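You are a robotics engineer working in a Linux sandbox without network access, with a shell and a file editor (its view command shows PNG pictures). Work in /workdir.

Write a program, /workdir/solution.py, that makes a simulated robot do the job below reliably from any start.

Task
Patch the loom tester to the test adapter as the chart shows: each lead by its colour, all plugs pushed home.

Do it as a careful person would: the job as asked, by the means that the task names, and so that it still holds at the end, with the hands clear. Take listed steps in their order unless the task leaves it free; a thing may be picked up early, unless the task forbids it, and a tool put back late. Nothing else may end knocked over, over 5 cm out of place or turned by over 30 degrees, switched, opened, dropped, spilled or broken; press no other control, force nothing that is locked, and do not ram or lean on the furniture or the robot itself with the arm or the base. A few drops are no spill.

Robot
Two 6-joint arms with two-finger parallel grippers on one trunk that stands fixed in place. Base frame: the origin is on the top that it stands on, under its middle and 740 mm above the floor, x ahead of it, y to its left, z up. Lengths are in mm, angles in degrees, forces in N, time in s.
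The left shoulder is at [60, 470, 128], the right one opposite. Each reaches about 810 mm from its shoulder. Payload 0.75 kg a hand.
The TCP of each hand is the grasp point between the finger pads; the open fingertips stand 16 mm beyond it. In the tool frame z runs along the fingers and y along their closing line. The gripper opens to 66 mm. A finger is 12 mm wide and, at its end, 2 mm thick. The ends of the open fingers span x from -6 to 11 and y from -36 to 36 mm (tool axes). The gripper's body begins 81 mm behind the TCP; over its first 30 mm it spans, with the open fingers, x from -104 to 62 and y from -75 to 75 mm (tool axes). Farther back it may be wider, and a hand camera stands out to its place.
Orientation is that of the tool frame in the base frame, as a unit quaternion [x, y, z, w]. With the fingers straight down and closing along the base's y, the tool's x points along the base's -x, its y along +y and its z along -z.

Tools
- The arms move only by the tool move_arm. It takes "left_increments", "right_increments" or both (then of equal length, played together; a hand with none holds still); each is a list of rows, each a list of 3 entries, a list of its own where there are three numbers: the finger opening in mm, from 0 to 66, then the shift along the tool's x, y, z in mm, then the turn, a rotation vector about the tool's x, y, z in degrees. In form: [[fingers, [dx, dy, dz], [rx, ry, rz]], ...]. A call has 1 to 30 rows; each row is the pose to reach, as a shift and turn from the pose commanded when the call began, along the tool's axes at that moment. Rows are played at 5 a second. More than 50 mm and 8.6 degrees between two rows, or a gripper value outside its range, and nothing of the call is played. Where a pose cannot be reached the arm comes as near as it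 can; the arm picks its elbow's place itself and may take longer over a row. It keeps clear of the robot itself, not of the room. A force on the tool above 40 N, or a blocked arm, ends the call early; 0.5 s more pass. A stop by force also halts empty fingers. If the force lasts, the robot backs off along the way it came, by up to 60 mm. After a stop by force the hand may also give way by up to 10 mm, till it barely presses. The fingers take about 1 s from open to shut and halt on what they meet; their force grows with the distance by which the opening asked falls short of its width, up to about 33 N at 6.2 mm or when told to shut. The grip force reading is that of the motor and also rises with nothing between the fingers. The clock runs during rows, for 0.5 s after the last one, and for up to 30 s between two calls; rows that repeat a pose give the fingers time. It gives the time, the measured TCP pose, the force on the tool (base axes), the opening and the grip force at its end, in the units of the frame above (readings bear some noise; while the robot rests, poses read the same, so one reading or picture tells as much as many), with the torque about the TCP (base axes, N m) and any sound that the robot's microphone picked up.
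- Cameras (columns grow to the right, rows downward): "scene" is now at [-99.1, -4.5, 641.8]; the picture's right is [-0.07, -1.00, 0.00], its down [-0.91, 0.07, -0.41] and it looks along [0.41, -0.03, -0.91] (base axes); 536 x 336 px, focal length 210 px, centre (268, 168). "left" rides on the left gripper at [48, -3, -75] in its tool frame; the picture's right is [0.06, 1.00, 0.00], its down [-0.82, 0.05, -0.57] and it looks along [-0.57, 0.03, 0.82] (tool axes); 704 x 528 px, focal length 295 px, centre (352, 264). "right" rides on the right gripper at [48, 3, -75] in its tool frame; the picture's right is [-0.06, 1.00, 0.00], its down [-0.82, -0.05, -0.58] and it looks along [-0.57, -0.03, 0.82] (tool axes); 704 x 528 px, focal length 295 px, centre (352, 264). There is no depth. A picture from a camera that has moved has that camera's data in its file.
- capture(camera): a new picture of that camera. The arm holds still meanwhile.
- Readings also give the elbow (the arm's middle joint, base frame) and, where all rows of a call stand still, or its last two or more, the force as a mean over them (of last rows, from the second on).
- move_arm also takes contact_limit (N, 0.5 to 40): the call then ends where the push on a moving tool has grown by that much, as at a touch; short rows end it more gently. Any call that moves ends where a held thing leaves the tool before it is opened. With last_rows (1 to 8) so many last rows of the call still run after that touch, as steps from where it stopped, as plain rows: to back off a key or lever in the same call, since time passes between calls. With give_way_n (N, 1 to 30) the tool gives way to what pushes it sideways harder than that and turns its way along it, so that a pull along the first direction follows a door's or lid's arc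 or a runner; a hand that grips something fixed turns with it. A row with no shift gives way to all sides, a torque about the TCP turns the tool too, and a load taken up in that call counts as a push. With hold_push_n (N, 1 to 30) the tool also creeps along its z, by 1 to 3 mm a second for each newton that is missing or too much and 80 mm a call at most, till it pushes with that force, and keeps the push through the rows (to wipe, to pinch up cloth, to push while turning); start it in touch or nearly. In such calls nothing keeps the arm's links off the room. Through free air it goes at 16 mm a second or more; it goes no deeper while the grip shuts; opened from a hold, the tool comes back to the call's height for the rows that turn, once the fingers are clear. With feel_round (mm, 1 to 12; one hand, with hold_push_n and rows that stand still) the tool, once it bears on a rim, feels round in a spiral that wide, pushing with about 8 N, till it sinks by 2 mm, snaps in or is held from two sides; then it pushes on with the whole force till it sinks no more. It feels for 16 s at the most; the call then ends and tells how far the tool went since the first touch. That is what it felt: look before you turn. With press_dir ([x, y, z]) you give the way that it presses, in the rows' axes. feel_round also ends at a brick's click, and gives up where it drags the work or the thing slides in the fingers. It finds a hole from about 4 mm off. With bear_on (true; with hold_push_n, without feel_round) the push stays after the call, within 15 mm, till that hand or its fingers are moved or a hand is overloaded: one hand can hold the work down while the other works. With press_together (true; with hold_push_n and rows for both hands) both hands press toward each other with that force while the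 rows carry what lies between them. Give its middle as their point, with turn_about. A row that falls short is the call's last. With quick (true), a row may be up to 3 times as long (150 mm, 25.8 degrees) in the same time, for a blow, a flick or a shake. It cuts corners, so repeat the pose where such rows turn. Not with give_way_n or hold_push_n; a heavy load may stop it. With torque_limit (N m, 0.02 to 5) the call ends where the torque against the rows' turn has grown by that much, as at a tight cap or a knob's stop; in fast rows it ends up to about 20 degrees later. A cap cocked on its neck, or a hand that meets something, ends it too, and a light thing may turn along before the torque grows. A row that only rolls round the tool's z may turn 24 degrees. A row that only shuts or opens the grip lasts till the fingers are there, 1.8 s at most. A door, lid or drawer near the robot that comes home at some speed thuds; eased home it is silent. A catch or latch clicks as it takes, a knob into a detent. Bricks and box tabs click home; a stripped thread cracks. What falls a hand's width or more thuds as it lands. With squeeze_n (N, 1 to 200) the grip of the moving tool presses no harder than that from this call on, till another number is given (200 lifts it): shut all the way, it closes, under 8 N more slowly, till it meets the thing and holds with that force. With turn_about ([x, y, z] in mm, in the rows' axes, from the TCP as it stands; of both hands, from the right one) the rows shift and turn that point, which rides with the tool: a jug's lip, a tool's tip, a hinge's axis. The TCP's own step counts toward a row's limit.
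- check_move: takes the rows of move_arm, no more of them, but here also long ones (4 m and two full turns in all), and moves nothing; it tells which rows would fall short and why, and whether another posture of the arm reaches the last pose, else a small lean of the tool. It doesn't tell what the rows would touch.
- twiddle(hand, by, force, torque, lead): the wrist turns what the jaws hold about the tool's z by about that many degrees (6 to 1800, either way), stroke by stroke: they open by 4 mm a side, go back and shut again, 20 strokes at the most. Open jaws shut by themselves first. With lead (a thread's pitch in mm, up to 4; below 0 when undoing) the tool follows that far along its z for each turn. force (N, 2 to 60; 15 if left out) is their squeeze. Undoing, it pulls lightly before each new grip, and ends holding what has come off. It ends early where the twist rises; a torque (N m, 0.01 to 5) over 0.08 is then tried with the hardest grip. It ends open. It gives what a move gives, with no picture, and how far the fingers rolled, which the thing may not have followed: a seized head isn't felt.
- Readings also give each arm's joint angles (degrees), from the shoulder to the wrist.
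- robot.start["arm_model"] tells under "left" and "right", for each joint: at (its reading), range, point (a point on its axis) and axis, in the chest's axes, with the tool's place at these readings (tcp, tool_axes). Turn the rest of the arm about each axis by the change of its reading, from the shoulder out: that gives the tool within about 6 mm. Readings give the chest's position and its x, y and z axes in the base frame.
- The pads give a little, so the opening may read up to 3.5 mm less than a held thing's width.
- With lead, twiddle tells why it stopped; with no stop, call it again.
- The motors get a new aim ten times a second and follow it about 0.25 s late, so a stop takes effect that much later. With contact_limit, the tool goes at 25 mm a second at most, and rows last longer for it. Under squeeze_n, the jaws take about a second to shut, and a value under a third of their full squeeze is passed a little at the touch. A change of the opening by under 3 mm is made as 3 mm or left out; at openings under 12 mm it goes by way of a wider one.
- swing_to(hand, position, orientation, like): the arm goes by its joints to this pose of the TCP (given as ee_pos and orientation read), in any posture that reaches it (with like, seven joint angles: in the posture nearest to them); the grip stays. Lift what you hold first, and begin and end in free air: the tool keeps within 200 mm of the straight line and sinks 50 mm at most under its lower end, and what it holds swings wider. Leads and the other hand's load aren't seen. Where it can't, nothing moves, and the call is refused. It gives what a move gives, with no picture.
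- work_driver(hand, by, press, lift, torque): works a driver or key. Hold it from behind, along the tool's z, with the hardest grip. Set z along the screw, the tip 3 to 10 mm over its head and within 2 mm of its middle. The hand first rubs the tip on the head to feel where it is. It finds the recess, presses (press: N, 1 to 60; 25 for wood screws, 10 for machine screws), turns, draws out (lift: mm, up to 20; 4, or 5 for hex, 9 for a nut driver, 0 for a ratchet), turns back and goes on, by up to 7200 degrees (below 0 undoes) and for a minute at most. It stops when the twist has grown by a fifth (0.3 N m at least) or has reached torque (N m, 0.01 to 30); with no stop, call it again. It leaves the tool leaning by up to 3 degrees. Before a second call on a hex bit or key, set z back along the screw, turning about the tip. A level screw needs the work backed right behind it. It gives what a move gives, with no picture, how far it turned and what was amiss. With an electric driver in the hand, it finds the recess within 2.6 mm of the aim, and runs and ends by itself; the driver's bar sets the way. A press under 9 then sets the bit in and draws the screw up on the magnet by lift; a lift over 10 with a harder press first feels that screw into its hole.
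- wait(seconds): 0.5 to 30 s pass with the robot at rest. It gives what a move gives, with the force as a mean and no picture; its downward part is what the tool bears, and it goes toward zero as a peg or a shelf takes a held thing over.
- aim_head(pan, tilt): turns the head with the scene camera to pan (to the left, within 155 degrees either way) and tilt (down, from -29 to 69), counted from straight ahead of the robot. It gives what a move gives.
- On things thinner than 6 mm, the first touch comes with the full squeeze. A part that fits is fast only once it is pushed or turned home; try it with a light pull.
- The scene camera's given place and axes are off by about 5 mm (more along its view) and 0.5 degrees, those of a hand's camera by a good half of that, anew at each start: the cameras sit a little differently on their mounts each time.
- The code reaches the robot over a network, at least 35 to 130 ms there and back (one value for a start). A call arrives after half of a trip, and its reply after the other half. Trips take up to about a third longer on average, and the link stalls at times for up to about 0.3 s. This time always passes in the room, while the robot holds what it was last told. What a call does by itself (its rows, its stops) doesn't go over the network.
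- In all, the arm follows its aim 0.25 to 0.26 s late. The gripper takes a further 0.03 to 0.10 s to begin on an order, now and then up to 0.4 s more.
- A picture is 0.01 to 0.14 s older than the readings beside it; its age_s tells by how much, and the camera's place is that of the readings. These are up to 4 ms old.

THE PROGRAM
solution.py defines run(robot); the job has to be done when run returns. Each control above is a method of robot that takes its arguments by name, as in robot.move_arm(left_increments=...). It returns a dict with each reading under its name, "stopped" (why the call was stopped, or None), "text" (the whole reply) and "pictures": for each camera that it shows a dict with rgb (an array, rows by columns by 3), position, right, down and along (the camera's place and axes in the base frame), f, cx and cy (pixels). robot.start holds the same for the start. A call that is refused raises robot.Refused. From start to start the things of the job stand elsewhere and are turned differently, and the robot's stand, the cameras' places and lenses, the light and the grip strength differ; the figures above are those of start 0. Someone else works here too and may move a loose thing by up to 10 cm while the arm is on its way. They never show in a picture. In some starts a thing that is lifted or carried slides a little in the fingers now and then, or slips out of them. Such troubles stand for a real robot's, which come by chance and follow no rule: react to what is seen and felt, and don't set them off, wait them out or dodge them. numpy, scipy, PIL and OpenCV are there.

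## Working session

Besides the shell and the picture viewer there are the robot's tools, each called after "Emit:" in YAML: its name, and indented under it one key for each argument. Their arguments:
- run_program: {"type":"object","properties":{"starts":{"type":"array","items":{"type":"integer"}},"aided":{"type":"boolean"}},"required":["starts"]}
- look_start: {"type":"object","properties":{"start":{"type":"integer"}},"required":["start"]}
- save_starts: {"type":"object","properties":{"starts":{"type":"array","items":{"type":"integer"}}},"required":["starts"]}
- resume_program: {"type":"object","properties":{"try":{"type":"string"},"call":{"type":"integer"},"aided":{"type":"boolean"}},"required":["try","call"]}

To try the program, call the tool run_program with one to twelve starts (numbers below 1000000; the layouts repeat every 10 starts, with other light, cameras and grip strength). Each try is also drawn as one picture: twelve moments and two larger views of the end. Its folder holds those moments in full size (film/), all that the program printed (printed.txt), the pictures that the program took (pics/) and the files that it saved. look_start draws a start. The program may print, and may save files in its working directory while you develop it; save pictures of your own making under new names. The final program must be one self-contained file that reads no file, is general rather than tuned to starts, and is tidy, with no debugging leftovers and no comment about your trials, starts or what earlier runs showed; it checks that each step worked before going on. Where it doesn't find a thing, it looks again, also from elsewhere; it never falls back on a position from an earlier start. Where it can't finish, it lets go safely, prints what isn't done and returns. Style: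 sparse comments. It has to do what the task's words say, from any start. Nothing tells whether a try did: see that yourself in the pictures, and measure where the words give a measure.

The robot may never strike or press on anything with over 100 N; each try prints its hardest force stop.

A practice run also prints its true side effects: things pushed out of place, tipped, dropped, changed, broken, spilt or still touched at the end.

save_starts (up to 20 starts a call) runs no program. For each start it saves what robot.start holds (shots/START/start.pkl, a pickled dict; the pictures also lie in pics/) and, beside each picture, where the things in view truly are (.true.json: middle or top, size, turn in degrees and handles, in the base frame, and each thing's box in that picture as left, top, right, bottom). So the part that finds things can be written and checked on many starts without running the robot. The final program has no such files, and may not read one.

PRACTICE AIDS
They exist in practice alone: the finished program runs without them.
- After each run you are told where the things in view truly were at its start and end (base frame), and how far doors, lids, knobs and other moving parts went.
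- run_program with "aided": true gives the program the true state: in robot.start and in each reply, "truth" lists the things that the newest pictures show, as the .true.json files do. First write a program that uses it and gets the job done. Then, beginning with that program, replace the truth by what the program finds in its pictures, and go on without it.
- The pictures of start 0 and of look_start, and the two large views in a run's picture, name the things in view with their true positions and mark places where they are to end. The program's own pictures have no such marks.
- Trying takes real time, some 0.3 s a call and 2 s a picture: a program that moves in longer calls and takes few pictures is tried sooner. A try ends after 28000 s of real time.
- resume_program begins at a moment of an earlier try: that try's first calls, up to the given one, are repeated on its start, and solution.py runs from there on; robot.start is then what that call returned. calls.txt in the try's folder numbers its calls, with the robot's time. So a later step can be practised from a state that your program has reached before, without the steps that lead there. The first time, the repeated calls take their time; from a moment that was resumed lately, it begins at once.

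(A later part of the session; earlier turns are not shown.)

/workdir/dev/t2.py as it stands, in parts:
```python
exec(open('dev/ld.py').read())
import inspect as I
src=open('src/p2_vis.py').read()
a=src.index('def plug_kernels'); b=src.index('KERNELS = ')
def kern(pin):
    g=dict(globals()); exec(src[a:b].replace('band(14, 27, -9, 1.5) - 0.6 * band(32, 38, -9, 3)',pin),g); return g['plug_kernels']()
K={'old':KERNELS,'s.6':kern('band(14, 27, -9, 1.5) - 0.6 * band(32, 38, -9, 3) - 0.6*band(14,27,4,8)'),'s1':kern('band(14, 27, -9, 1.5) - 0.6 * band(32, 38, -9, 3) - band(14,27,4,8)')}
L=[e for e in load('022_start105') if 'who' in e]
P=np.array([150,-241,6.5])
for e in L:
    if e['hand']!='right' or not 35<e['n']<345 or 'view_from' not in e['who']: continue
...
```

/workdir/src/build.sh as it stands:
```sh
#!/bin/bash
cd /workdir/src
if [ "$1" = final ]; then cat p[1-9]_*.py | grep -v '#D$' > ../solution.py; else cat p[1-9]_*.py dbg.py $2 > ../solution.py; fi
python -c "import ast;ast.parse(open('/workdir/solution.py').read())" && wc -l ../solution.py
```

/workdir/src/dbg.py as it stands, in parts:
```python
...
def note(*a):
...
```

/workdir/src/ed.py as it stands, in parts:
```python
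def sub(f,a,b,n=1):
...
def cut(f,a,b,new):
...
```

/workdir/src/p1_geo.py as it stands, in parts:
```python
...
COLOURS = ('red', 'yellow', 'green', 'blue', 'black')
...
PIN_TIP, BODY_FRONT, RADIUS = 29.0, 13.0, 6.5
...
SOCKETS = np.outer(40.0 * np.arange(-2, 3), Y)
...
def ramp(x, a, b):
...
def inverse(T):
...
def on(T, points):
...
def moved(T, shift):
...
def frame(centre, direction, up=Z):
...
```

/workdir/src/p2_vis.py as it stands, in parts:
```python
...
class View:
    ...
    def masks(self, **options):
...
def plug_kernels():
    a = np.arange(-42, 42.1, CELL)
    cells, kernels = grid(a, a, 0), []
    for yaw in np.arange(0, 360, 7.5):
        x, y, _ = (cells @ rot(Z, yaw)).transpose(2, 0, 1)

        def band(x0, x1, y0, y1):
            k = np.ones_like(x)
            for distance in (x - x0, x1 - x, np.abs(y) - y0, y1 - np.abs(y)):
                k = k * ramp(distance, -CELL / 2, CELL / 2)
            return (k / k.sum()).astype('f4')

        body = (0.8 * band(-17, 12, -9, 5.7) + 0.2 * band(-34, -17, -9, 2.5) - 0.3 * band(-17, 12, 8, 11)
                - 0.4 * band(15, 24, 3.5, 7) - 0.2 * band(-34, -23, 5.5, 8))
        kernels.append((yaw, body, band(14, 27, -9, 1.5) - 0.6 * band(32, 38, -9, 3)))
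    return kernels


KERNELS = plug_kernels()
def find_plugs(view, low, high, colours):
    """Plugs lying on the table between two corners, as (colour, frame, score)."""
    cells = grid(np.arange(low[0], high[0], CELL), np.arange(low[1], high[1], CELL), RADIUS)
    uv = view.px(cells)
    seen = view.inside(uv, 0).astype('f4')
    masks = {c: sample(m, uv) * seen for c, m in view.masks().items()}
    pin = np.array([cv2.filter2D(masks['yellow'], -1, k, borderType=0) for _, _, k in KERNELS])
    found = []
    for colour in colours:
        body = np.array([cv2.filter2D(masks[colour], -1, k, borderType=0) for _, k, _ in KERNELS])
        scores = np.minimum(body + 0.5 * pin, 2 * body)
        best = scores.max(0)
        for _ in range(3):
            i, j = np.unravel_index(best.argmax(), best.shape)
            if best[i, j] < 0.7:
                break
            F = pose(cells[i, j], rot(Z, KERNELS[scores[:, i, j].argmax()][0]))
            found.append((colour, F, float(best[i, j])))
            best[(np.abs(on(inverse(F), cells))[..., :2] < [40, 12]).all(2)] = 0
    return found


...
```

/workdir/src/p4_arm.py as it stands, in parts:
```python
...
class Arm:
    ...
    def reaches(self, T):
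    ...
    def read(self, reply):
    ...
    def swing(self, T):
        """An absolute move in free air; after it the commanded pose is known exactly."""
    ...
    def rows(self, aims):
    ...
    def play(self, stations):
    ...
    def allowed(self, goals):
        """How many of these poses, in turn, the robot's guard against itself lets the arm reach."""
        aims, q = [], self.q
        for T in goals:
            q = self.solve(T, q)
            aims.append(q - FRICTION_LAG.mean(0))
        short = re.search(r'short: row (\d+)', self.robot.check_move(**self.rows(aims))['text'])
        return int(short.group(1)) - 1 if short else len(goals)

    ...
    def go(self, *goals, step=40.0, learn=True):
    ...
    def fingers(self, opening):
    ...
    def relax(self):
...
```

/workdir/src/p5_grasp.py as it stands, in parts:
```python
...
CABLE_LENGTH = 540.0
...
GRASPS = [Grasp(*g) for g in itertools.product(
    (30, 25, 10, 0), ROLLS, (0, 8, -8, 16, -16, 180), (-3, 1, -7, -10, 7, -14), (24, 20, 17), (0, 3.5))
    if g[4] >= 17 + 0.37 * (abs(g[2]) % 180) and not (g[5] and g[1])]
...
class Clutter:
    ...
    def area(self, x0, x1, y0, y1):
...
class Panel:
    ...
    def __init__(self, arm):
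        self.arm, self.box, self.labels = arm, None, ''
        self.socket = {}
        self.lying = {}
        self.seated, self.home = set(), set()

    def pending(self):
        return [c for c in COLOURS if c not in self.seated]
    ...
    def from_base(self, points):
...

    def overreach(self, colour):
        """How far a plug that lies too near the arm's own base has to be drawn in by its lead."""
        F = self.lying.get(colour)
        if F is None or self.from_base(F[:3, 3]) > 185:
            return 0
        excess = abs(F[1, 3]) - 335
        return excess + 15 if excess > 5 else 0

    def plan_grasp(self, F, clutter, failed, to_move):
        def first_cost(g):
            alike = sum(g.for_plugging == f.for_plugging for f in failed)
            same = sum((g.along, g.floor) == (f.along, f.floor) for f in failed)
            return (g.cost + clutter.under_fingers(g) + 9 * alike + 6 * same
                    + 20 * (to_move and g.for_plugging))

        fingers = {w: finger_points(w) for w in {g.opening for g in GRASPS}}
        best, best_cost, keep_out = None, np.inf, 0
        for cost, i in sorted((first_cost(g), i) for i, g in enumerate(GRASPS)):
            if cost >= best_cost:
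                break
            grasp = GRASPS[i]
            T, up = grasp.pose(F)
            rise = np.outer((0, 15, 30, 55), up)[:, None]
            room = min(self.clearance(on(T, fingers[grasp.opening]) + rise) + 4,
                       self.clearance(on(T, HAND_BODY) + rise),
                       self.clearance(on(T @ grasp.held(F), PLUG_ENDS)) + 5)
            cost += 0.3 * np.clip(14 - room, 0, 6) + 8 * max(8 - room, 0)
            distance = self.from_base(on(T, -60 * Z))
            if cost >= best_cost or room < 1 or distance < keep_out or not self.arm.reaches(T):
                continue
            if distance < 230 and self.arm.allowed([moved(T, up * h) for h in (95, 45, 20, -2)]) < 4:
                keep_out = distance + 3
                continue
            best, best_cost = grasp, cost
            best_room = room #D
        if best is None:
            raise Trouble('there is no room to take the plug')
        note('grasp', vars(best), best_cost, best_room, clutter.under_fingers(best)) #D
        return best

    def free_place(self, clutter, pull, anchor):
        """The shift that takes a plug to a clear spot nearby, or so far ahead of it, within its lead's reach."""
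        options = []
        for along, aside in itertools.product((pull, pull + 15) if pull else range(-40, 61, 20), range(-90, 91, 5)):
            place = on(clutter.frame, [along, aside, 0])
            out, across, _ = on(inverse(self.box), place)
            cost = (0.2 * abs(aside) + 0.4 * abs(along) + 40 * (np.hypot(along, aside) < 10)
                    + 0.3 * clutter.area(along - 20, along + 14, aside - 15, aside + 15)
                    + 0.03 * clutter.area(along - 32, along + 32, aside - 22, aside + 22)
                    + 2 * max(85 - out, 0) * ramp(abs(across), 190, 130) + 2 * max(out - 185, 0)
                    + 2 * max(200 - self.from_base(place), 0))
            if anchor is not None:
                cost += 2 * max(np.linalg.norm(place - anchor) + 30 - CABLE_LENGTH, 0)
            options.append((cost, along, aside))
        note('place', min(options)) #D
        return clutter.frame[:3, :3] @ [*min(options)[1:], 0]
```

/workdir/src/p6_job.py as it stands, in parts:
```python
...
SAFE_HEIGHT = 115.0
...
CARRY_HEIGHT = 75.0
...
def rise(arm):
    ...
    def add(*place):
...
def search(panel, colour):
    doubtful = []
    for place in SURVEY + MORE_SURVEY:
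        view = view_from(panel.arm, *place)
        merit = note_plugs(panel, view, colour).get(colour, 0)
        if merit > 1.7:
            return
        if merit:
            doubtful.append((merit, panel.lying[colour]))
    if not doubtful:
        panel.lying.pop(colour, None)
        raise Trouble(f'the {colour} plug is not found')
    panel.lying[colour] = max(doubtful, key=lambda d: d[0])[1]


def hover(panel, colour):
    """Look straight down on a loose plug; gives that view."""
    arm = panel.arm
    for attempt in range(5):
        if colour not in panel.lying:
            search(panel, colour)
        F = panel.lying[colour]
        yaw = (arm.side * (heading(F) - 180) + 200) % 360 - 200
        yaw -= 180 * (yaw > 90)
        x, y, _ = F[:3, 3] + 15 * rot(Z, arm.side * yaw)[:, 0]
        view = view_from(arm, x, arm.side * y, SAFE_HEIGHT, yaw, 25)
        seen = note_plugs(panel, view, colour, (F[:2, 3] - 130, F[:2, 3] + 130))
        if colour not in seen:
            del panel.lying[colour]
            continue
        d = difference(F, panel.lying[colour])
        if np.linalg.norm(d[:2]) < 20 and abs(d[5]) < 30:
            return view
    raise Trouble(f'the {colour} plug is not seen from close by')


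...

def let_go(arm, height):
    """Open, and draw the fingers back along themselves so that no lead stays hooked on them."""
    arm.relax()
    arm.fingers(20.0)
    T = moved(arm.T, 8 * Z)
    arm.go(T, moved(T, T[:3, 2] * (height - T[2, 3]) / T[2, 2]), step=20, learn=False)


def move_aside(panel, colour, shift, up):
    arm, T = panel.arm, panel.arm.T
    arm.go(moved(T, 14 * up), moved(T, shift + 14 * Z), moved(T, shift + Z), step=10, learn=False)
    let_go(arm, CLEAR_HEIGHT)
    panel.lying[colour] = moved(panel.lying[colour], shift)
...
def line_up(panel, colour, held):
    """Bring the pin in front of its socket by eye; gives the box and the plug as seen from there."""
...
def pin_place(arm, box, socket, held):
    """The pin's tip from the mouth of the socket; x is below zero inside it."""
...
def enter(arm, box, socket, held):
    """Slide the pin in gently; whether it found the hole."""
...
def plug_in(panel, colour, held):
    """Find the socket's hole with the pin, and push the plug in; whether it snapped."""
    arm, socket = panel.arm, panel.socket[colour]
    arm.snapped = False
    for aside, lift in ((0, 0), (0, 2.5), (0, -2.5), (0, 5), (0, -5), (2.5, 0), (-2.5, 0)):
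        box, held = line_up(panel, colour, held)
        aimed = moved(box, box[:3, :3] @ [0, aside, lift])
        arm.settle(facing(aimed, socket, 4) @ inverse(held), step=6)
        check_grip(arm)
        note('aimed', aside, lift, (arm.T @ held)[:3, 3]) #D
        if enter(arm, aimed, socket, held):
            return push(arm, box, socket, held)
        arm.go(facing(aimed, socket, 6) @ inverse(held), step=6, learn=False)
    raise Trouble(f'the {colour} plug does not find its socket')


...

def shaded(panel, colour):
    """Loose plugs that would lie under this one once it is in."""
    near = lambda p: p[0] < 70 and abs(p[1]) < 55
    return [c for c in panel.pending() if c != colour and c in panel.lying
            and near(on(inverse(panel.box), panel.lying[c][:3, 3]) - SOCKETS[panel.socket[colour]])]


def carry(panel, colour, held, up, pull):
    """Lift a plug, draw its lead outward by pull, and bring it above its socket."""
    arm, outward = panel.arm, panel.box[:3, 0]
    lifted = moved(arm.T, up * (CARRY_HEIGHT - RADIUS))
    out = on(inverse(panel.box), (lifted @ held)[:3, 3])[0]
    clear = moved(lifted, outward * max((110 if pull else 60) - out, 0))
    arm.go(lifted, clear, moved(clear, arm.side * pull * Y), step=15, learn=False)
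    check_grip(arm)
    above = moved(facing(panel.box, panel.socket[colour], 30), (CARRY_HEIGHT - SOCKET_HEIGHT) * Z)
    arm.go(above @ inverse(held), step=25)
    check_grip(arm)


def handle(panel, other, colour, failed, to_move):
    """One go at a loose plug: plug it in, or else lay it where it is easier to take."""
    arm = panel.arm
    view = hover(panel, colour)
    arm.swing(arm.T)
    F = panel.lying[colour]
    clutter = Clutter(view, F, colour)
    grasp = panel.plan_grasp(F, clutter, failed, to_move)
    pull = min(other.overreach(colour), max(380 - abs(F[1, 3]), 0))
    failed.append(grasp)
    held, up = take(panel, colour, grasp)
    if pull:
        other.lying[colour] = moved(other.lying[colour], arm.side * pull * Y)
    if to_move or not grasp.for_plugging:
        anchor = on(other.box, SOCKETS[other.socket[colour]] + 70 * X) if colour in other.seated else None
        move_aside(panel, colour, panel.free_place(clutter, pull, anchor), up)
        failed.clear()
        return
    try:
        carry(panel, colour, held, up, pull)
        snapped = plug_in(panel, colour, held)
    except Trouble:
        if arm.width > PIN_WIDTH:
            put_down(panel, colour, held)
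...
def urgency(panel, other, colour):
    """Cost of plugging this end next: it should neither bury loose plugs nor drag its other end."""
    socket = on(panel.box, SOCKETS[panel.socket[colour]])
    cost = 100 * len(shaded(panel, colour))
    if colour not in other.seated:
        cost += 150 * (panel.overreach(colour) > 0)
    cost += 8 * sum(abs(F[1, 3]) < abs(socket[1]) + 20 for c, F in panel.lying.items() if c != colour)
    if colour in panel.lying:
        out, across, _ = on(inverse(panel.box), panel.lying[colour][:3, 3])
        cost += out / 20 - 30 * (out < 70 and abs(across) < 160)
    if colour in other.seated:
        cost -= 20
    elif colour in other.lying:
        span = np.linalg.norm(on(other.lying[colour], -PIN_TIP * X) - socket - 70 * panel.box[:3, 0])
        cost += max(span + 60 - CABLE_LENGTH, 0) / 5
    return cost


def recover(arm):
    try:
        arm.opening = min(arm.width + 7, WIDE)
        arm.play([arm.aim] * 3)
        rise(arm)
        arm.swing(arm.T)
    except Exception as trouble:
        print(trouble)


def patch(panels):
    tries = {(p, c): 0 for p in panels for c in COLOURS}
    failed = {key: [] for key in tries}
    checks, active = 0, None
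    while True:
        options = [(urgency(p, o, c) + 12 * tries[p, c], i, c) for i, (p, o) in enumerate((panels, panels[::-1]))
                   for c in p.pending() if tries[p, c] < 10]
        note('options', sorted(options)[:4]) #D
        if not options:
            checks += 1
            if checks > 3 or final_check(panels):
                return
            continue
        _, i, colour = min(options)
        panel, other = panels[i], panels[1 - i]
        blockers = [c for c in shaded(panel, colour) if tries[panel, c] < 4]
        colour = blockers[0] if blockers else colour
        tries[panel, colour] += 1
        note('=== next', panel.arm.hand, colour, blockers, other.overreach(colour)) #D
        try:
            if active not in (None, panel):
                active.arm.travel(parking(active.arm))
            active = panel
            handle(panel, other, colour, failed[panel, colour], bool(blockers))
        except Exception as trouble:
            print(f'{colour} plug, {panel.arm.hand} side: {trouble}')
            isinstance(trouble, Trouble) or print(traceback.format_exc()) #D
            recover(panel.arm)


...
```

```bash
cd /workdir && cp -r src src_022 && cd src && cat ed.py && python - <<'E'
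exec(open('ed.py').read())
# pin crossing
sub('p2_vis.py','''        def band(x0, x1, y0, y1):
            k = np.ones_like(x)
''','''        def band(x0, x1, y0, y1, half=0):
            k = 1.0 * (y * half >= 0)
''')
sub('p2_vis.py','''        kernels.append((yaw, body, band(14, 27, -9, 1.5) - 0.6 * band(32, 38, -9, 3)))
''','''        pin = band(14, 27, -9, 1.5) - 0.6 * band(32, 38, -9, 3)
        kernels.append((yaw, body, pin, band(14, 27, 4, 8, 1), band(14, 27, 4, 8, -1)))
''')
sub('p2_vis.py','''    pin = np.array([cv2.filter2D(masks['yellow'], -1, k, borderType=0) for _, _, k in KERNELS])
    found = []
    for colour in colours:
        body = np.array([cv2.filter2D(masks[colour], -1, k, borderType=0) for _, k, _ in KERNELS])
        scores = np.minimum(body + 0.5 * pin, 2 * body)
''','''
    def match(colour, part):
        return np.array([cv2.filter2D(masks[colour], -1, k[part], borderType=0) for k in KERNELS])

    # Yellow that goes on to both sides is a crossing lead, not a brass pin.
    pin = match('yellow', 2) - 1.2 * np.minimum(match('yellow', 3), match('yellow', 4))
    found = []
    for colour in colours:
        body = match(colour, 1)
        scores = np.minimum(body + 0.5 * pin, 2 * body)
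''')
# panel
sub('p5_grasp.py','''        self.seated, self.home = set(), set()
''','''        self.seated, self.home = set(), set()
        self.aim_offset = np.zeros(3)
''')
sub('p5_grasp.py','''    def overreach(self, colour):''','''    def covers(self, colour, point):
        """Whether this plug, once it is in, lies over that point or arches its lead round it."""
        out, across, _ = on(inverse(self.box), point) - SOCKETS[self.socket[colour]]
        return (out < 70 and abs(across) < 55) or (out < 125 and self.arm.side * across < 25)

    def blockers(self, colour):
        return [c for c in self.pending()
                if c != colour and c in self.lying and self.covers(colour, self.lying[c][:3, 3])]

    def overreach(self, colour):''')
sub('p5_grasp.py','''        best, best_cost, keep_out = None, np.inf, 0
''','''        best, best_cost, keep_out, refused = None, np.inf, 0, set()
''')
sub('p5_grasp.py','''            grasp = GRASPS[i]
            T, up''','''            grasp = GRASPS[i]
            lean = grasp.pitch, grasp.roll, grasp.skew
            T, up''')
sub('p5_grasp.py','''            if cost >= best_cost or room < 1 or distance < keep_out or not self.arm.reaches(T):
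                continue
            if distance < 230 and self.arm.allowed([moved(T, up * h) for h in (95, 45, 20, -2)]) < 4:
                keep_out = distance + 3
                continue
''','''            if cost >= best_cost or room < 1 or distance < keep_out or lean in refused or not self.arm.reaches(T):
                continue
            if not self.arm.allowed([moved(T, up * h) for h in (95, 45, 20, -2)]):
                refused.add(lean)
                keep_out = distance + 3 if distance < 230 else keep_out
                continue
''')
sub('p4_arm.py','''        """How many of these poses, in turn, the robot's guard against itself lets the arm reach."""''','''        """Whether the robot's guard against itself lets the arm reach these poses in turn."""''')
sub('p4_arm.py','''        short = re.search(r'short: row (\\d+)', self.robot.check_move(**self.rows(aims))['text'])
        return int(short.group(1)) - 1 if short else len(goals)
''','''        return not re.search(r'short: row \\d', self.robot.check_move(**self.rows(aims))['text'])
''')
s=open('p5_grasp.py').read()
s=s[:s.index('    def free_place')]+'''    def free_place(self, colour, clutter, pull, anchor):
        """The shift that takes a plug to a clear spot nearby, or so far outward, within its lead's reach."""
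        options = []
        for dx, dy in itertools.product(range(-90, 126, 5), (pull, pull + 15) if pull else range(-40, 101, 20)):
            shift = np.array([dx, self.arm.side * dy, 0])
            place = clutter.frame[:3, 3] + shift
            along, aside, _ = shift @ clutter.frame[:3, :3]
            out, across, _ = on(inverse(self.box), place)
            cost = (0.2 * abs(dx) + 0.4 * abs(dy) + 40 * (np.hypot(dx, dy) < 10)
                    + 0.3 * clutter.area(along - 20, along + 14, aside - 15, aside + 15)
                    + 0.03 * clutter.area(along - 32, along + 32, aside - 22, aside + 22)
                    + 2 * max(85 - out, 0) * ramp(abs(across), 190, 130) + 2 * max(out - 185, 0)
                    + 2 * max(200 - self.from_base(place), 0)
                    + 25 * sum(self.covers(c, place) for c in COLOURS if c != colour))
            if anchor is not None:
                cost += 2 * max(np.linalg.norm(place - anchor) + 30 - CABLE_LENGTH, 0)
            options.append((cost, *shift))
        note('place', min(options)[:3]) #D
        return np.array(min(options)[1:])


'''
open('p5_grasp.py','w').write(s)

f='p6_job.py'
sub(f,'''def let_go(arm, height):
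    """Open, and draw the fingers back along themselves so that no lead stays hooked on them."""
    arm.relax()
    arm.fingers(20.0)
    T = moved(arm.T, 8 * Z)
    arm.go(T, moved(T, T[:3, 2] * (height - T[2, 3]) / T[2, 2]), step=20, learn=False)


def move_aside(panel, colour, shift, up):
    arm, T = panel.arm, panel.arm.T
    arm.go(moved(T, 14 * up), moved(T, shift + 14 * Z), moved(T, shift + Z), step=10, learn=False)
''','''def withdraw(arm, height):
    """Draw the fingers back along themselves, so that no lead stays hooked on them."""
    T = moved(arm.T, 8 * Z)
    for z in np.arange(height, T[2, 3], -25):
        back = moved(T, T[:3, 2] * (z - T[2, 3]) / T[2, 2])
        if arm.reaches(back):
            arm.go(T, back, step=20, learn=False)
            break
    rise(arm)


def let_go(arm, height):
    arm.relax()
    arm.fingers(20.0)
    withdraw(arm, height)


def move_aside(panel, colour, shift, up):
    """Shift a plug low over the table, or high where a seated lead is in the way."""
    arm, T, start = panel.arm, panel.arm.T, panel.lying[colour][:3, 3]
    crossing = any(panel.covers(c, start + k * shift) for c in panel.seated for k in (0, 0.5, 1))
    height = CARRY_HEIGHT - RADIUS if crossing else 14
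    arm.go(moved(T, height * up), moved(T, shift + height * Z), moved(T, shift + Z), step=10, learn=False)
''')
sub(f,'''    for aside, lift in ((0, 0), (0, 2.5), (0, -2.5), (0, 5), (0, -5), (2.5, 0), (-2.5, 0)):
        box, held = line_up(panel, colour, held)
        aimed = moved(box, box[:3, :3] @ [0, aside, lift])
''','''    for aside, lift in ((0, 0), (0, 2.5), (0, -2.5), (2, 1), (-2, 1), (0, 5), (0, -5), (2, -2), (-2, -2)):
        box, held = line_up(panel, colour, held)
        aimed = moved(box, box[:3, :3] @ (panel.aim_offset + [0, aside, lift]))
''')
sub(f,'''        if enter(arm, aimed, socket, held):
            return push''','''        if enter(arm, aimed, socket, held):
            found = np.clip(pin_place(arm, box, socket, held), -1, 1) * [0, 1, 1]
            panel.aim_offset += 0.6 * (found - panel.aim_offset)
            return push''')
cut(f,'def shaded(panel, colour):','def carry(','')
sub(f,'''    view = hover(panel, colour)
    arm.swing(arm.T)
''','''    view = hover(panel, colour)
    arm.swing(arm.T)
''')
sub(f,'''    pull = min(other.overreach(colour), max(380 - abs(F[1, 3]), 0))
''','''    pull = min(other.overreach(colour), max(380 - abs(F[1, 3]), 0))
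    if to_move and colour in other.lying:
        pull = max(pull, min(CABLE_LENGTH / 2 + 25 - abs(F[1, 3]), 150))
''')
sub(f,'panel.free_place(clutter, pull, anchor)','panel.free_place(colour, clutter, pull, anchor)')
sub(f,'''    cost = 100 * len(shaded(panel, colour))
    if colour not in other.seated:
        cost += 150 * (panel.overreach(colour) > 0)
    cost += 8 * sum(abs(F[1, 3]) < abs(socket[1]) + 20 for c, F in panel.lying.items() if c != colour)
    if colour in panel.lying:
        out, across, _ = on(inverse(panel.box), panel.lying[colour][:3, 3])
        cost += out / 20 - 30 * (out < 70 and abs(across) < 160)
''','''    out, across, _ = on(inverse(panel.box), panel.lying[colour][:3, 3])
    cost = 100 * len(panel.blockers(colour)) + out / 20 - 30 * (out < 70 and abs(across) < 160)
    cost += 8 * sum(abs(F[1, 3]) < abs(socket[1]) + 20 for c, F in panel.lying.items() if c != colour)
    if colour not in other.seated:
        cost += 150 * (panel.overreach(colour) > 0)
''')
sub(f,'''    socket = on(panel.box, SOCKETS[panel.socket[colour]])
    out, across''','''    if colour not in panel.lying:
        return -70
    socket = on(panel.box, SOCKETS[panel.socket[colour]])
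    out, across''')
sub(f,'''        arm.play([arm.aim] * 3)
        rise(arm)
''','''        arm.play([arm.aim] * 3)
        withdraw(arm, SAFE_HEIGHT)
''')
sub(f,'''        blockers = [c for c in shaded(panel, colour) if tries[panel, c] < 4]
''','''        blockers = [c for c in panel.blockers(colour) if colour in panel.lying and tries[panel, c] < 4]
''')
sub(f,'''            handle(panel, other, colour, failed[panel, colour], bool(blockers))
''','''            if colour in panel.lying:
                handle(panel, other, colour, failed[panel, colour], bool(blockers))
            else:
                hover(panel, colour)
''')
E
sed -n '/^def carry/,/^def recover/p' p6_job.py | head -40; ./build.sh; cd .. ; sed -i "s/^K={.*/K={'new':KERNELS}/; /^a=src/d; /^def kern/,+1d" dev/t2.py; python dev/t2.py
```

```text
def sub(f,a,b,n=1):
    s=open(f).read(); assert a in s,(f,a); open(f,'w').write(s.replace(a,b) if n==0 else s.replace(a,b,n))
def cut(f,a,b,new):
    s=open(f).read(); i=s.index(a); j=s.index(b,i) if b else len(s); open(f,'w').write(s[:i]+new+s[j:])
def carry(panel, colour, held, up, pull):
    """Lift a plug, draw its lead outward by pull, and bring it above its socket."""
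    arm, outward = panel.arm, panel.box[:3, 0]
    lifted = moved(arm.T, up * (CARRY_HEIGHT - RADIUS))
    out = on(inverse(panel.box), (lifted @ held)[:3, 3])[0]
    clear = moved(lifted, outward * max((110 if pull else 60) - out, 0))
    arm.go(lifted, clear, moved(clear, arm.side * pull * Y), step=15, learn=False)
    check_grip(arm)
    above = moved(facing(panel.box, panel.socket[colour], 30), (CARRY_HEIGHT - SOCKET_HEIGHT) * Z)
    arm.go(above @ inverse(held), step=25)
    check_grip(arm)


def handle(panel, other, colour, failed, to_move):
    """One go at a loose plug: plug it in, or else lay it where it is easier to take."""
    arm = panel.arm
    view = hover(panel, colour)
    arm.swing(arm.T)
    F = panel.lying[colour]
    clutter = Clutter(view, F, colour)
    grasp = panel.plan_grasp(F, clutter, failed, to_move)
    pull = min(other.overreach(colour), max(380 - abs(F[1, 3]), 0))
    if to_move and colour in other.lying:
        pull = max(pull, min(CABLE_LENGTH / 2 + 25 - abs(F[1, 3]), 150))
    failed.append(grasp)
    held, up = take(panel, colour, grasp)
    if pull:
        other.lying[colour] = moved(other.lying[colour], arm.side * pull * Y)
    if to_move or not grasp.for_plugging:
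        anchor = on(other.box, SOCKETS[other.socket[colour]] + 70 * X) if colour in other.seated else None
        move_aside(panel, colour, panel.free_place(colour, clutter, pull, anchor), up)
        failed.clear()
        return
    try:
        carry(panel, colour, held, up, pull)
        snapped = plug_in(panel, colour, held)
    except Trouble:
        if arm.width > PIN_WIDTH:
            put_down(panel, colour, held)
        else:
1475 ../solution.py
37  | new 151,-248 h-85 m1.32
74  | new 150,-242 h-91 m1.87
108  | new 150,-242 h-91 m1.64
110  | new 150,-242 h-91 m1.87
112  | new 152,-236 h80 m1.32
114  | new 150,-242 h-91 m1.41
126  | new 150,-242 h-91 m1.42
143  | new 150,-242 h-91 m1.51
191  | new 150,-242 h-90 m1.59
220  | new 150,-242 h-91 m1.92
222  | new 150,-242 h-91 m1.86
247  | new 149,-242 h-91 m2.05
274  | new 150,-243 h-91 m1.87
340  | new 150,-243 h-91 m1.83
```

```bash
cd /workdir/src && python - <<'E'
exec(open('ed.py').read())
sub('p5_grasp.py','self.seated, self.home = set(), set()','self.seated, self.home, self.unseen = set(), set(), set()')
f='p6_job.py'
sub(f,'''        panel.lying.pop(colour, None)
        raise''','''        panel.lying.pop(colour, None)
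        panel.unseen.add(colour)
        raise''')
sub(f,'        return -70\n','        return 60 if colour in panel.unseen else -70\n')
E
./build.sh; python -m pyflakes ../solution.py 2>&1 | head; sed -i "s/elif b.startswith('place'):.*/elif b.startswith('place'): cur+=' move('+','.join(b.strip(')').split()[2:])+')'/" ../dev/dig.py
```

```text
1476 ../solution.py
python3.13: No module named pyflakes
```

Emit:
run_program:
  starts: [110,111,112,113,114,115,116,117,118,119]
  aided: false

```text
start 110: the program ran to its end; ended at 625 s after 435 calls; force stops 0; side effects: none; picture: runs/023_start110/film.png
truly, at the start (base frame, mm): red patch lead middle [161.0, -136.0, 2.0]; red plug middle [208.0, -428.0, 7.0], turned 179.0 degrees; yellow patch lead middle [137.0, -54.0, 3.0]; yellow plug middle [129.0, -352.0, 6.0], turned -2.0 degrees; yellow plug middle [148.0, 245.0, 6.0], turned 178.0 degrees; green patch lead middle [187.0, -85.0, 4.0]; green plug middle [161.0, -382.0, 6.0], turned -9.0 degrees; green plug middle [207.0, 213.0, 7.0], turned 161.0 degrees; blue patch lead middle [313.0, -60.0, 2.0]; blue plug middle [320.0, -359.0, 7.0], turned 0.0 degrees; blue plug middle [306.0, 239.0, 7.0], turned -178.0 degrees; black patch lead middle [206.0, 58.0, 2.0]; black plug middle [248.0, -238.0, 7.0], turned -170.0 degrees; black plug middle [163.0, 354.0, 7.0], turned 8.0 degrees
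truly, at the end (base frame, mm): red patch lead middle [233.0, -43.0, 17.0]; red plug middle [123.0, -260.0, 45.0], turned 92.0 degrees; red plug middle [123.0, 140.0, 45.0], turned -89.0 degrees; yellow patch lead middle [226.0, -7.0, 19.0]; yellow plug middle [123.0, -220.0, 45.0], turned -93.0 degrees; yellow plug middle [123.0, 220.0, 45.0], turned -90.0 degrees; green patch lead middle [244.0, -32.0, 17.0]; green plug middle [123.0, -180.0, 45.0], turned -90.0 degrees; green plug middle [123.0, 100.0, 45.0], turned -89.0 degrees; blue patch lead middle [244.0, 58.0, 24.0]; blue plug middle [123.0, -140.0, 45.0], turned 90.0 degrees; blue plug middle [123.0, 260.0, 45.0], turned 91.0 degrees; black patch lead middle [233.0, 28.0, 17.0]; black plug middle [123.0, -100.0, 45.0], turned -91.0 degrees; black plug middle [123.0, 180.0, 45.0], turned 90.0 degrees

start 111: the program ran to its end; ended at 677 s after 449 calls; force stops 0; side effects: none; picture: runs/023_start111/film.png
truly, at the start (base frame, mm): red patch lead middle [277.0, -59.0, 2.0]; red plug middle [291.0, -358.0, 7.0], turned 2.0 degrees; red plug middle [263.0, 239.0, 7.0], turned -175.0 degrees; yellow patch lead middle [150.0, 48.0, 3.0]; yellow plug middle [173.0, 346.0, 6.0], turned 175.0 degrees; green patch lead middle [206.0, -142.0, 3.0]; green plug middle [199.0, -441.0, 6.0], turned 179.0 degrees; green plug middle [246.0, 152.0, 6.0], turned -18.0 degrees; blue patch lead middle [315.0, 87.0, 2.0]; blue plug middle [314.0, -212.0, 7.0], turned -1.0 degrees; blue plug middle [315.0, 386.0, 7.0], turned -180.0 degrees; black patch lead middle [186.0, -22.0, 2.0]; black plug middle [159.0, -320.0, 7.0], turned -25.0 degrees; black plug middle [214.0, 275.0, 7.0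], turned -7.0 degrees
truly, at the end (base frame, mm): red patch lead middle [243.0, -59.0, 21.0]; red plug middle [123.0, -260.0, 45.0], turned 90.0 degrees; red plug middle [123.0, 140.0, 45.0], turned 89.0 degrees; yellow patch lead middle [223.0, -10.0, 18.0]; yellow plug middle [123.0, -220.0, 45.0], turned -91.0 degrees; yellow plug middle [123.0, 220.0, 45.0], turned -90.0 degrees; green patch lead middle [261.0, -41.0, 15.0]; green plug middle [123.0, -180.0, 45.0], turned 90.0 degrees; green plug middle [123.0, 100.0, 45.0], turned 89.0 degrees; blue patch lead middle [243.0, 61.0, 21.0]; blue plug middle [123.0, 260.0, 45.0], turned 75.0 degrees; black patch lead middle [224.0, 12.0, 15.0]; black plug middle [123.0, -100.0, 45.0], turned -91.0 degrees; black plug middle [123.0, 180.0, 45.0], turned 91.0 degrees

start 112: the program ran to its end; ended at 733 s after 491 calls; force stops 0; side effects: none; picture: runs/023_start112/film.png
truly, at the start (base frame, mm): red patch lead middle [244.0, -39.0, 2.0]; red plug middle [243.0, -338.0, 7.0], turned 0.0 degrees; red plug middle [246.0, 260.0, 7.0], turned -178.0 degrees; yellow patch lead middle [124.0, 44.0, 3.0]; yellow plug middle [112.0, 343.0, 6.0], turned -178.0 degrees; green patch lead middle [194.0, -46.0, 2.0]; green plug middle [197.0, -345.0, 7.0], turned -4.0 degrees; green plug middle [192.0, 253.0, 7.0], turned 0.0 degrees; blue patch lead middle [309.0, 28.0, 2.0]; blue plug middle [310.0, -271.0, 7.0], turned -1.0 degrees; blue plug middle [309.0, 327.0, 7.0], turned -180.0 degrees; black patch lead middle [288.0, -73.0, 2.0]; black plug middle [293.0, -372.0, 7.0], turned -177.0 degrees; black plug middle [282.0, 226.0, 7.0], turned 1.0 degrees
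truly, at the end (base frame, mm): red patch lead middle [240.0, -60.0, 17.0]; red plug middle [123.0, -260.0, 45.0], turned -88.0 degrees; red plug middle [123.0, 140.0, 45.0], turned -89.0 degrees; yellow patch lead middle [224.0, 0.0, 17.0]; yellow plug middle [123.0, -220.0, 45.0], turned 90.0 degrees; yellow plug middle [123.0, 220.0, 45.0], turned -74.0 degrees; green patch lead middle [253.0, -17.0, 18.0]; green plug middle [123.0, -180.0, 45.0], turned 91.0 degrees; green plug middle [123.0, 100.0, 45.0], turned -88.0 degrees; blue patch lead middle [243.0, 53.0, 20.0]; blue plug middle [123.0, -140.0, 45.0], turned 88.0 degrees; blue plug middle [123.0, 260.0, 45.0], turned 86.0 degrees; black patch lead middle [262.0, 26.0, 16.0]; black plug middle [123.0, -100.0, 45.0], turned -92.0 degrees; black plug middle [123.0, 180.0, 45.0], turned 88.0 degrees

start 113: the program ran to its end; ended at 662 s after 449 calls; force stops 0; side effects: none; picture: runs/023_start113/film.png
truly, at the start (base frame, mm): red patch lead middle [266.0, -63.0, 3.0]; red plug middle [248.0, -362.0, 6.0], turned 176.0 degrees; red plug middle [287.0, 235.0, 7.0], turned 1.0 degrees; yellow patch lead middle [142.0, -38.0, 4.0]; yellow plug middle [155.0, 256.0, 6.0], turned -176.0 degrees; green patch lead middle [191.0, -124.0, 3.0]; green plug middle [210.0, -415.0, 6.0], turned -168.0 degrees; blue patch lead middle [292.0, 24.0, 2.0]; blue plug middle [321.0, -273.0, 7.0], turned 5.0 degrees; blue plug middle [261.0, 322.0, 7.0], turned -175.0 degrees; black patch lead middle [175.0, 127.0, 3.0]; black plug middle [198.0, 420.0, 7.0], turned 4.0 degrees
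truly, at the end (base frame, mm): red patch lead middle [240.0, -48.0, 21.0]; red plug middle [123.0, -260.0, 45.0], turned 91.0 degrees; red plug middle [123.0, 140.0, 45.0], turned 90.0 degrees; yellow patch lead middle [227.0, 3.0, 22.0]; yellow plug middle [123.0, -220.0, 45.0], turned 90.0 degrees; yellow plug middle [123.0, 220.0, 45.0], turned -92.0 degrees; green patch lead middle [240.0, -18.0, 17.0]; green plug middle [123.0, -180.0, 45.0], turned 91.0 degrees; green plug middle [123.0, 100.0, 45.0], turned -89.0 degrees; blue patch lead middle [242.0, 50.0, 22.0]; blue plug middle [123.0, -140.0, 45.0], turned -91.0 degrees; blue plug middle [123.0, 260.0, 45.0], turned 94.0 degrees; black patch lead middle [246.0, 30.0, 25.0]; black plug middle [123.0, 180.0, 45.0], turned -90.0 degrees

start 114: the program ran to its end; ended at 623 s after 420 calls; force stops 0; side effects: none; picture: runs/023_start114/film.png
truly, at the start (base frame, mm): red patch lead middle [248.0, -151.0, 2.0]; red plug middle [225.0, -449.0, 7.0], turned -4.0 degrees; red plug middle [271.0, 148.0, 7.0], turned -7.0 degrees; yellow patch lead middle [158.0, 70.0, 3.0]; yellow plug middle [159.0, -228.0, 6.0], turned 0.0 degrees; yellow plug middle [153.0, 369.0, 6.0], turned -178.0 degrees; green patch lead middle [185.0, -55.0, 4.0]; green plug middle [174.0, -350.0, 6.0], turned -177.0 degrees; green plug middle [206.0, 240.0, 6.0], turned 3.0 degrees; blue patch lead middle [311.0, 67.0, 2.0]; blue plug middle [308.0, -232.0, 7.0], turned -2.0 degrees; blue plug middle [315.0, 366.0, 7.0], turned 179.0 degrees; black patch lead middle [188.0, -62.0, 4.0]; black plug middle [223.0, -359.0, 6.0], turned -175.0 degrees
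truly, at the end (base frame, mm): red patch lead middle [238.0, -44.0, 19.0]; red plug middle [123.0, -260.0, 45.0], turned 89.0 degrees; red plug middle [123.0, 140.0, 45.0], turned 89.0 degrees; yellow patch lead middle [230.0, -1.0, 20.0]; yellow plug middle [123.0, -220.0, 45.0], turned 92.0 degrees; yellow plug middle [123.0, 220.0, 45.0], turned 89.0 degrees; green patch lead middle [244.0, -39.0, 17.0]; green plug middle [123.0, -180.0, 45.0], turned 91.0 degrees; green plug middle [123.0, 100.0, 45.0], turned 89.0 degrees; blue patch lead middle [243.0, 61.0, 21.0]; blue plug middle [123.0, -140.0, 45.0], turned 93.0 degrees; blue plug middle [123.0, 260.0, 45.0], turned 88.0 degrees; black patch lead middle [252.0, 2.0, 17.0]; black plug middle [123.0, -100.0, 45.0], turned 91.0 degrees; black plug middle [123.0, 180.0, 45.0], turned -89.0 degrees

start 115: the program ran to its end; ended at 766 s after 532 calls; force stops 1, the hardest at 62 N; side effects: none; picture: runs/023_start115/film.png
truly, at the start (base frame, mm): red patch lead middle [254.0, -86.0, 3.0]; red plug middle [258.0, -384.0, 6.0], turned 177.0 degrees; red plug middle [300.0, 204.0, 7.0], turned -19.0 degrees; yellow patch lead middle [121.0, -24.0, 3.0]; green patch lead middle [168.0, -46.0, 2.0]; green plug middle [150.0, -345.0, 7.0], turned 177.0 degrees; green plug middle [186.0, 252.0, 7.0], turned -4.0 degrees; blue patch lead middle [287.0, 73.0, 2.0]; blue plug middle [292.0, -224.0, 7.0], turned 178.0 degrees; blue plug middle [274.0, 371.0, 7.0], turned -179.0 degrees; black patch lead middle [148.0, 58.0, 3.0]; black plug middle [148.0, -241.0, 6.0], turned 0.0 degrees; black plug middle [157.0, 356.0, 6.0], turned 177.0 degrees
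truly, at the end (base frame, mm): red patch lead middle [238.0, -48.0, 20.0]; red plug middle [123.0, -260.0, 45.0], turned 92.0 degrees; red plug middle [123.0, 140.0, 45.0], turned 90.0 degrees; yellow patch lead middle [222.0, -2.0, 17.0]; yellow plug middle [123.0, -220.0, 45.0], turned -91.0 degrees; yellow plug middle [123.0, 220.0, 45.0], turned -90.0 degrees; green patch lead middle [226.0, -11.0, 18.0]; green plug middle [123.0, -180.0, 45.0], turned 91.0 degrees; green plug middle [123.0, 100.0, 45.0], turned -89.0 degrees; blue patch lead middle [234.0, 50.0, 21.0]; blue plug middle [123.0, -140.0, 45.0], turned -91.0 degrees; blue plug middle [123.0, 260.0, 45.0], turned -88.0 degrees; black patch lead middle [234.0, 27.0, 15.0]; black plug middle [123.0, 180.0, 45.0], turned -89.0 degrees

start 116: the program ran to its end; ended at 673 s after 436 calls; force stops 0; side effects: none; picture: runs/023_start116/film.png
truly, at the start (base frame, mm): red patch lead middle [262.0, -65.0, 2.0]; red plug middle [260.0, -364.0, 7.0], turned -1.0 degrees; red plug middle [264.0, 234.0, 7.0], turned -179.0 degrees; yellow patch lead middle [151.0, 75.0, 3.0]; yellow plug middle [141.0, -222.0, 6.0], turned 0.0 degrees; yellow plug middle [156.0, 371.0, 6.0], turned -179.0 degrees; green patch lead middle [169.0, -108.0, 3.0]; green plug middle [217.0, -402.0, 6.0], turned 8.0 degrees; blue patch lead middle [313.0, 8.0, 2.0]; blue plug middle [322.0, -291.0, 7.0], turned 1.0 degrees; blue plug middle [304.0, 306.0, 7.0], turned -178.0 degrees; black patch lead middle [280.0, 28.0, 2.0]; black plug middle [288.0, -271.0, 7.0], turned -176.0 degrees; black plug middle [271.0, 327.0, 7.0], turned 1.0 degrees
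truly, at the end (base frame, mm): red patch lead middle [242.0, -60.0, 20.0]; red plug middle [123.0, -260.0, 45.0], turned 90.0 degrees; red plug middle [123.0, 140.0, 45.0], turned 89.0 degrees; yellow patch lead middle [223.0, -1.0, 17.0]; yellow plug middle [123.0, -220.0, 45.0], turned -90.0 degrees; yellow plug middle [123.0, 220.0, 45.0], turned -90.0 degrees; green patch lead middle [260.0, -33.0, 15.0]; green plug middle [123.0, -180.0, 45.0], turned 92.0 degrees; green plug middle [123.0, 100.0, 45.0], turned 89.0 degrees; blue patch lead middle [243.0, 59.0, 22.0]; blue plug middle [123.0, -140.0, 45.0], turned -91.0 degrees; blue plug middle [123.0, 260.0, 45.0], turned 91.0 degrees; black patch lead middle [264.0, 55.0, 18.0]; black plug middle [123.0, -100.0, 45.0], turned 91.0 degrees; black plug middle [123.0, 180.0, 45.0], turned 89.0 degrees

start 117: the program ran to its end; ended at 645 s after 433 calls; force stops 0; side effects: none; picture: runs/023_start117/film.png
truly, at the start (base frame, mm): red patch lead middle [256.0, -59.0, 3.0]; red plug middle [240.0, -358.0, 6.0], turned -2.0 degrees; red plug middle [264.0, 239.0, 6.0], turned 177.0 degrees; yellow patch lead middle [125.0, -32.0, 3.0]; green patch lead middle [247.0, -72.0, 2.0]; green plug middle [285.0, -366.0, 6.0], turned -180.0 degrees; green plug middle [237.0, 223.0, 7.0], turned -10.0 degrees; blue patch lead middle [303.0, 18.0, 2.0]; blue plug middle [312.0, -280.0, 7.0], turned -180.0 degrees; blue plug middle [293.0, 317.0, 7.0], turned -177.0 degrees; black patch lead middle [196.0, 83.0, 4.0]; black plug middle [295.0, -177.0, 8.0], turned -148.0 degrees; black plug middle [214.0, 376.0, 6.0], turned -8.0 degrees
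truly, at the end (base frame, mm): red patch lead middle [244.0, -59.0, 19.0]; red plug middle [123.0, -260.0, 45.0], turned 91.0 degrees; red plug middle [123.0, 140.0, 45.0], turned 89.0 degrees; yellow patch lead middle [219.0, -2.0, 17.0]; yellow plug middle [123.0, -220.0, 45.0], turned -90.0 degrees; yellow plug middle [123.0, 220.0, 45.0], turned -90.0 degrees; green patch lead middle [250.0, -58.0, 18.0]; green plug middle [123.0, -180.0, 45.0], turned 91.0 degrees; green plug middle [123.0, 100.0, 45.0], turned 89.0 degrees; blue patch lead middle [244.0, 60.0, 23.0]; blue plug middle [123.0, -140.0, 45.0], turned 92.0 degrees; blue plug middle [123.0, 260.0, 45.0], turned 93.0 degrees; black patch lead middle [259.0, 62.0, 16.0]; black plug middle [123.0, 180.0, 45.0], turned 90.0 degrees

start 118: the program ran to its end; ended at 664 s after 453 calls; force stops 0; side effects: none; picture: runs/023_start118/film.png
truly, at the start (base frame, mm): red patch lead middle [137.0, -71.0, 2.0]; red plug middle [158.0, -370.0, 7.0], turned 4.0 degrees; yellow patch lead middle [140.0, -22.0, 3.0]; yellow plug middle [153.0, 273.0, 6.0], turned 6.0 degrees; green patch lead middle [208.0, -91.0, 3.0]; green plug middle [224.0, -390.0, 7.0], turned -175.0 degrees; green plug middle [179.0, 205.0, 7.0], turned 33.0 degrees; blue patch lead middle [187.0, 129.0, 3.0]; blue plug middle [228.0, 425.0, 7.0], turned 176.0 degrees; black patch lead middle [181.0, 1.0, 3.0]; black plug middle [164.0, -297.0, 7.0], turned -4.0 degrees; black plug middle [196.0, 300.0, 7.0], turned -180.0 degrees
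truly, at the end (base frame, mm): red patch lead middle [232.0, -54.0, 18.0]; red plug middle [123.0, -260.0, 45.0], turned -91.0 degrees; red plug middle [123.0, 140.0, 45.0], turned -91.0 degrees; yellow patch lead middle [224.0, -7.0, 18.0]; yellow plug middle [123.0, -220.0, 45.0], turned -90.0 degrees; yellow plug middle [123.0, 220.0, 45.0], turned -90.0 degrees; green patch lead middle [245.0, -65.0, 16.0]; green plug middle [123.0, -180.0, 45.0], turned 90.0 degrees; green plug middle [123.0, 100.0, 45.0], turned 89.0 degrees; blue patch lead middle [232.0, 42.0, 18.0]; blue plug middle [123.0, -140.0, 45.0], turned -90.0 degrees; blue plug middle [123.0, 260.0, 45.0], turned -93.0 degrees; black patch lead middle [245.0, 11.0, 17.0]; black plug middle [123.0, -100.0, 45.0], turned -91.0 degrees; black plug middle [123.0, 180.0, 45.0], turned 92.0 degrees

start 119: the program ran to its end; ended at 683 s after 465 calls; force stops 0; side effects: none; picture: runs/023_start119/film.png
truly, at the start (base frame, mm): red patch lead middle [213.0, -107.0, 4.0]; red plug middle [162.0, -379.0, 7.0], turned -170.0 degrees; red plug middle [211.0, 150.0, 7.0], turned 36.0 degrees; yellow patch lead middle [138.0, -19.0, 3.0]; yellow plug middle [141.0, -318.0, 6.0], turned 2.0 degrees; green patch lead middle [189.0, 26.0, 2.0]; green plug middle [176.0, -271.0, 7.0], turned 170.0 degrees; green plug middle [194.0, 325.0, 7.0], turned -2.0 degrees; blue patch lead middle [286.0, -28.0, 2.0]; blue plug middle [287.0, -327.0, 7.0], turned -1.0 degrees; blue plug middle [285.0, 271.0, 7.0], turned -179.0 degrees; black patch lead middle [259.0, 49.0, 2.0]; black plug middle [243.0, -249.0, 7.0], turned -179.0 degrees; black plug middle [276.0, 348.0, 7.0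], turned -3.0 degrees
truly, at the end (base frame, mm): red patch lead middle [237.0, -52.0, 19.0]; red plug middle [123.0, -260.0, 45.0], turned -91.0 degrees; red plug middle [123.0, 140.0, 45.0], turned 90.0 degrees; yellow patch lead middle [224.0, -1.0, 16.0]; yellow plug middle [123.0, -220.0, 45.0], turned 90.0 degrees; yellow plug middle [123.0, 220.0, 45.0], turned -89.0 degrees; green patch lead middle [246.0, -22.0, 17.0]; green plug middle [123.0, -180.0, 45.0], turned -92.0 degrees; green plug middle [123.0, 100.0, 45.0], turned 90.0 degrees; blue patch lead middle [244.0, 58.0, 23.0]; blue plug middle [123.0, -140.0, 45.0], turned -91.0 degrees; blue plug middle [123.0, 260.0, 45.0], turned 94.0 degrees; black patch lead middle [257.0, 5.0, 18.0]; black plug middle [123.0, -100.0, 45.0], turned 93.0 degrees; black plug middle [123.0, 180.0, 45.0], turned 89.0 degrees
```

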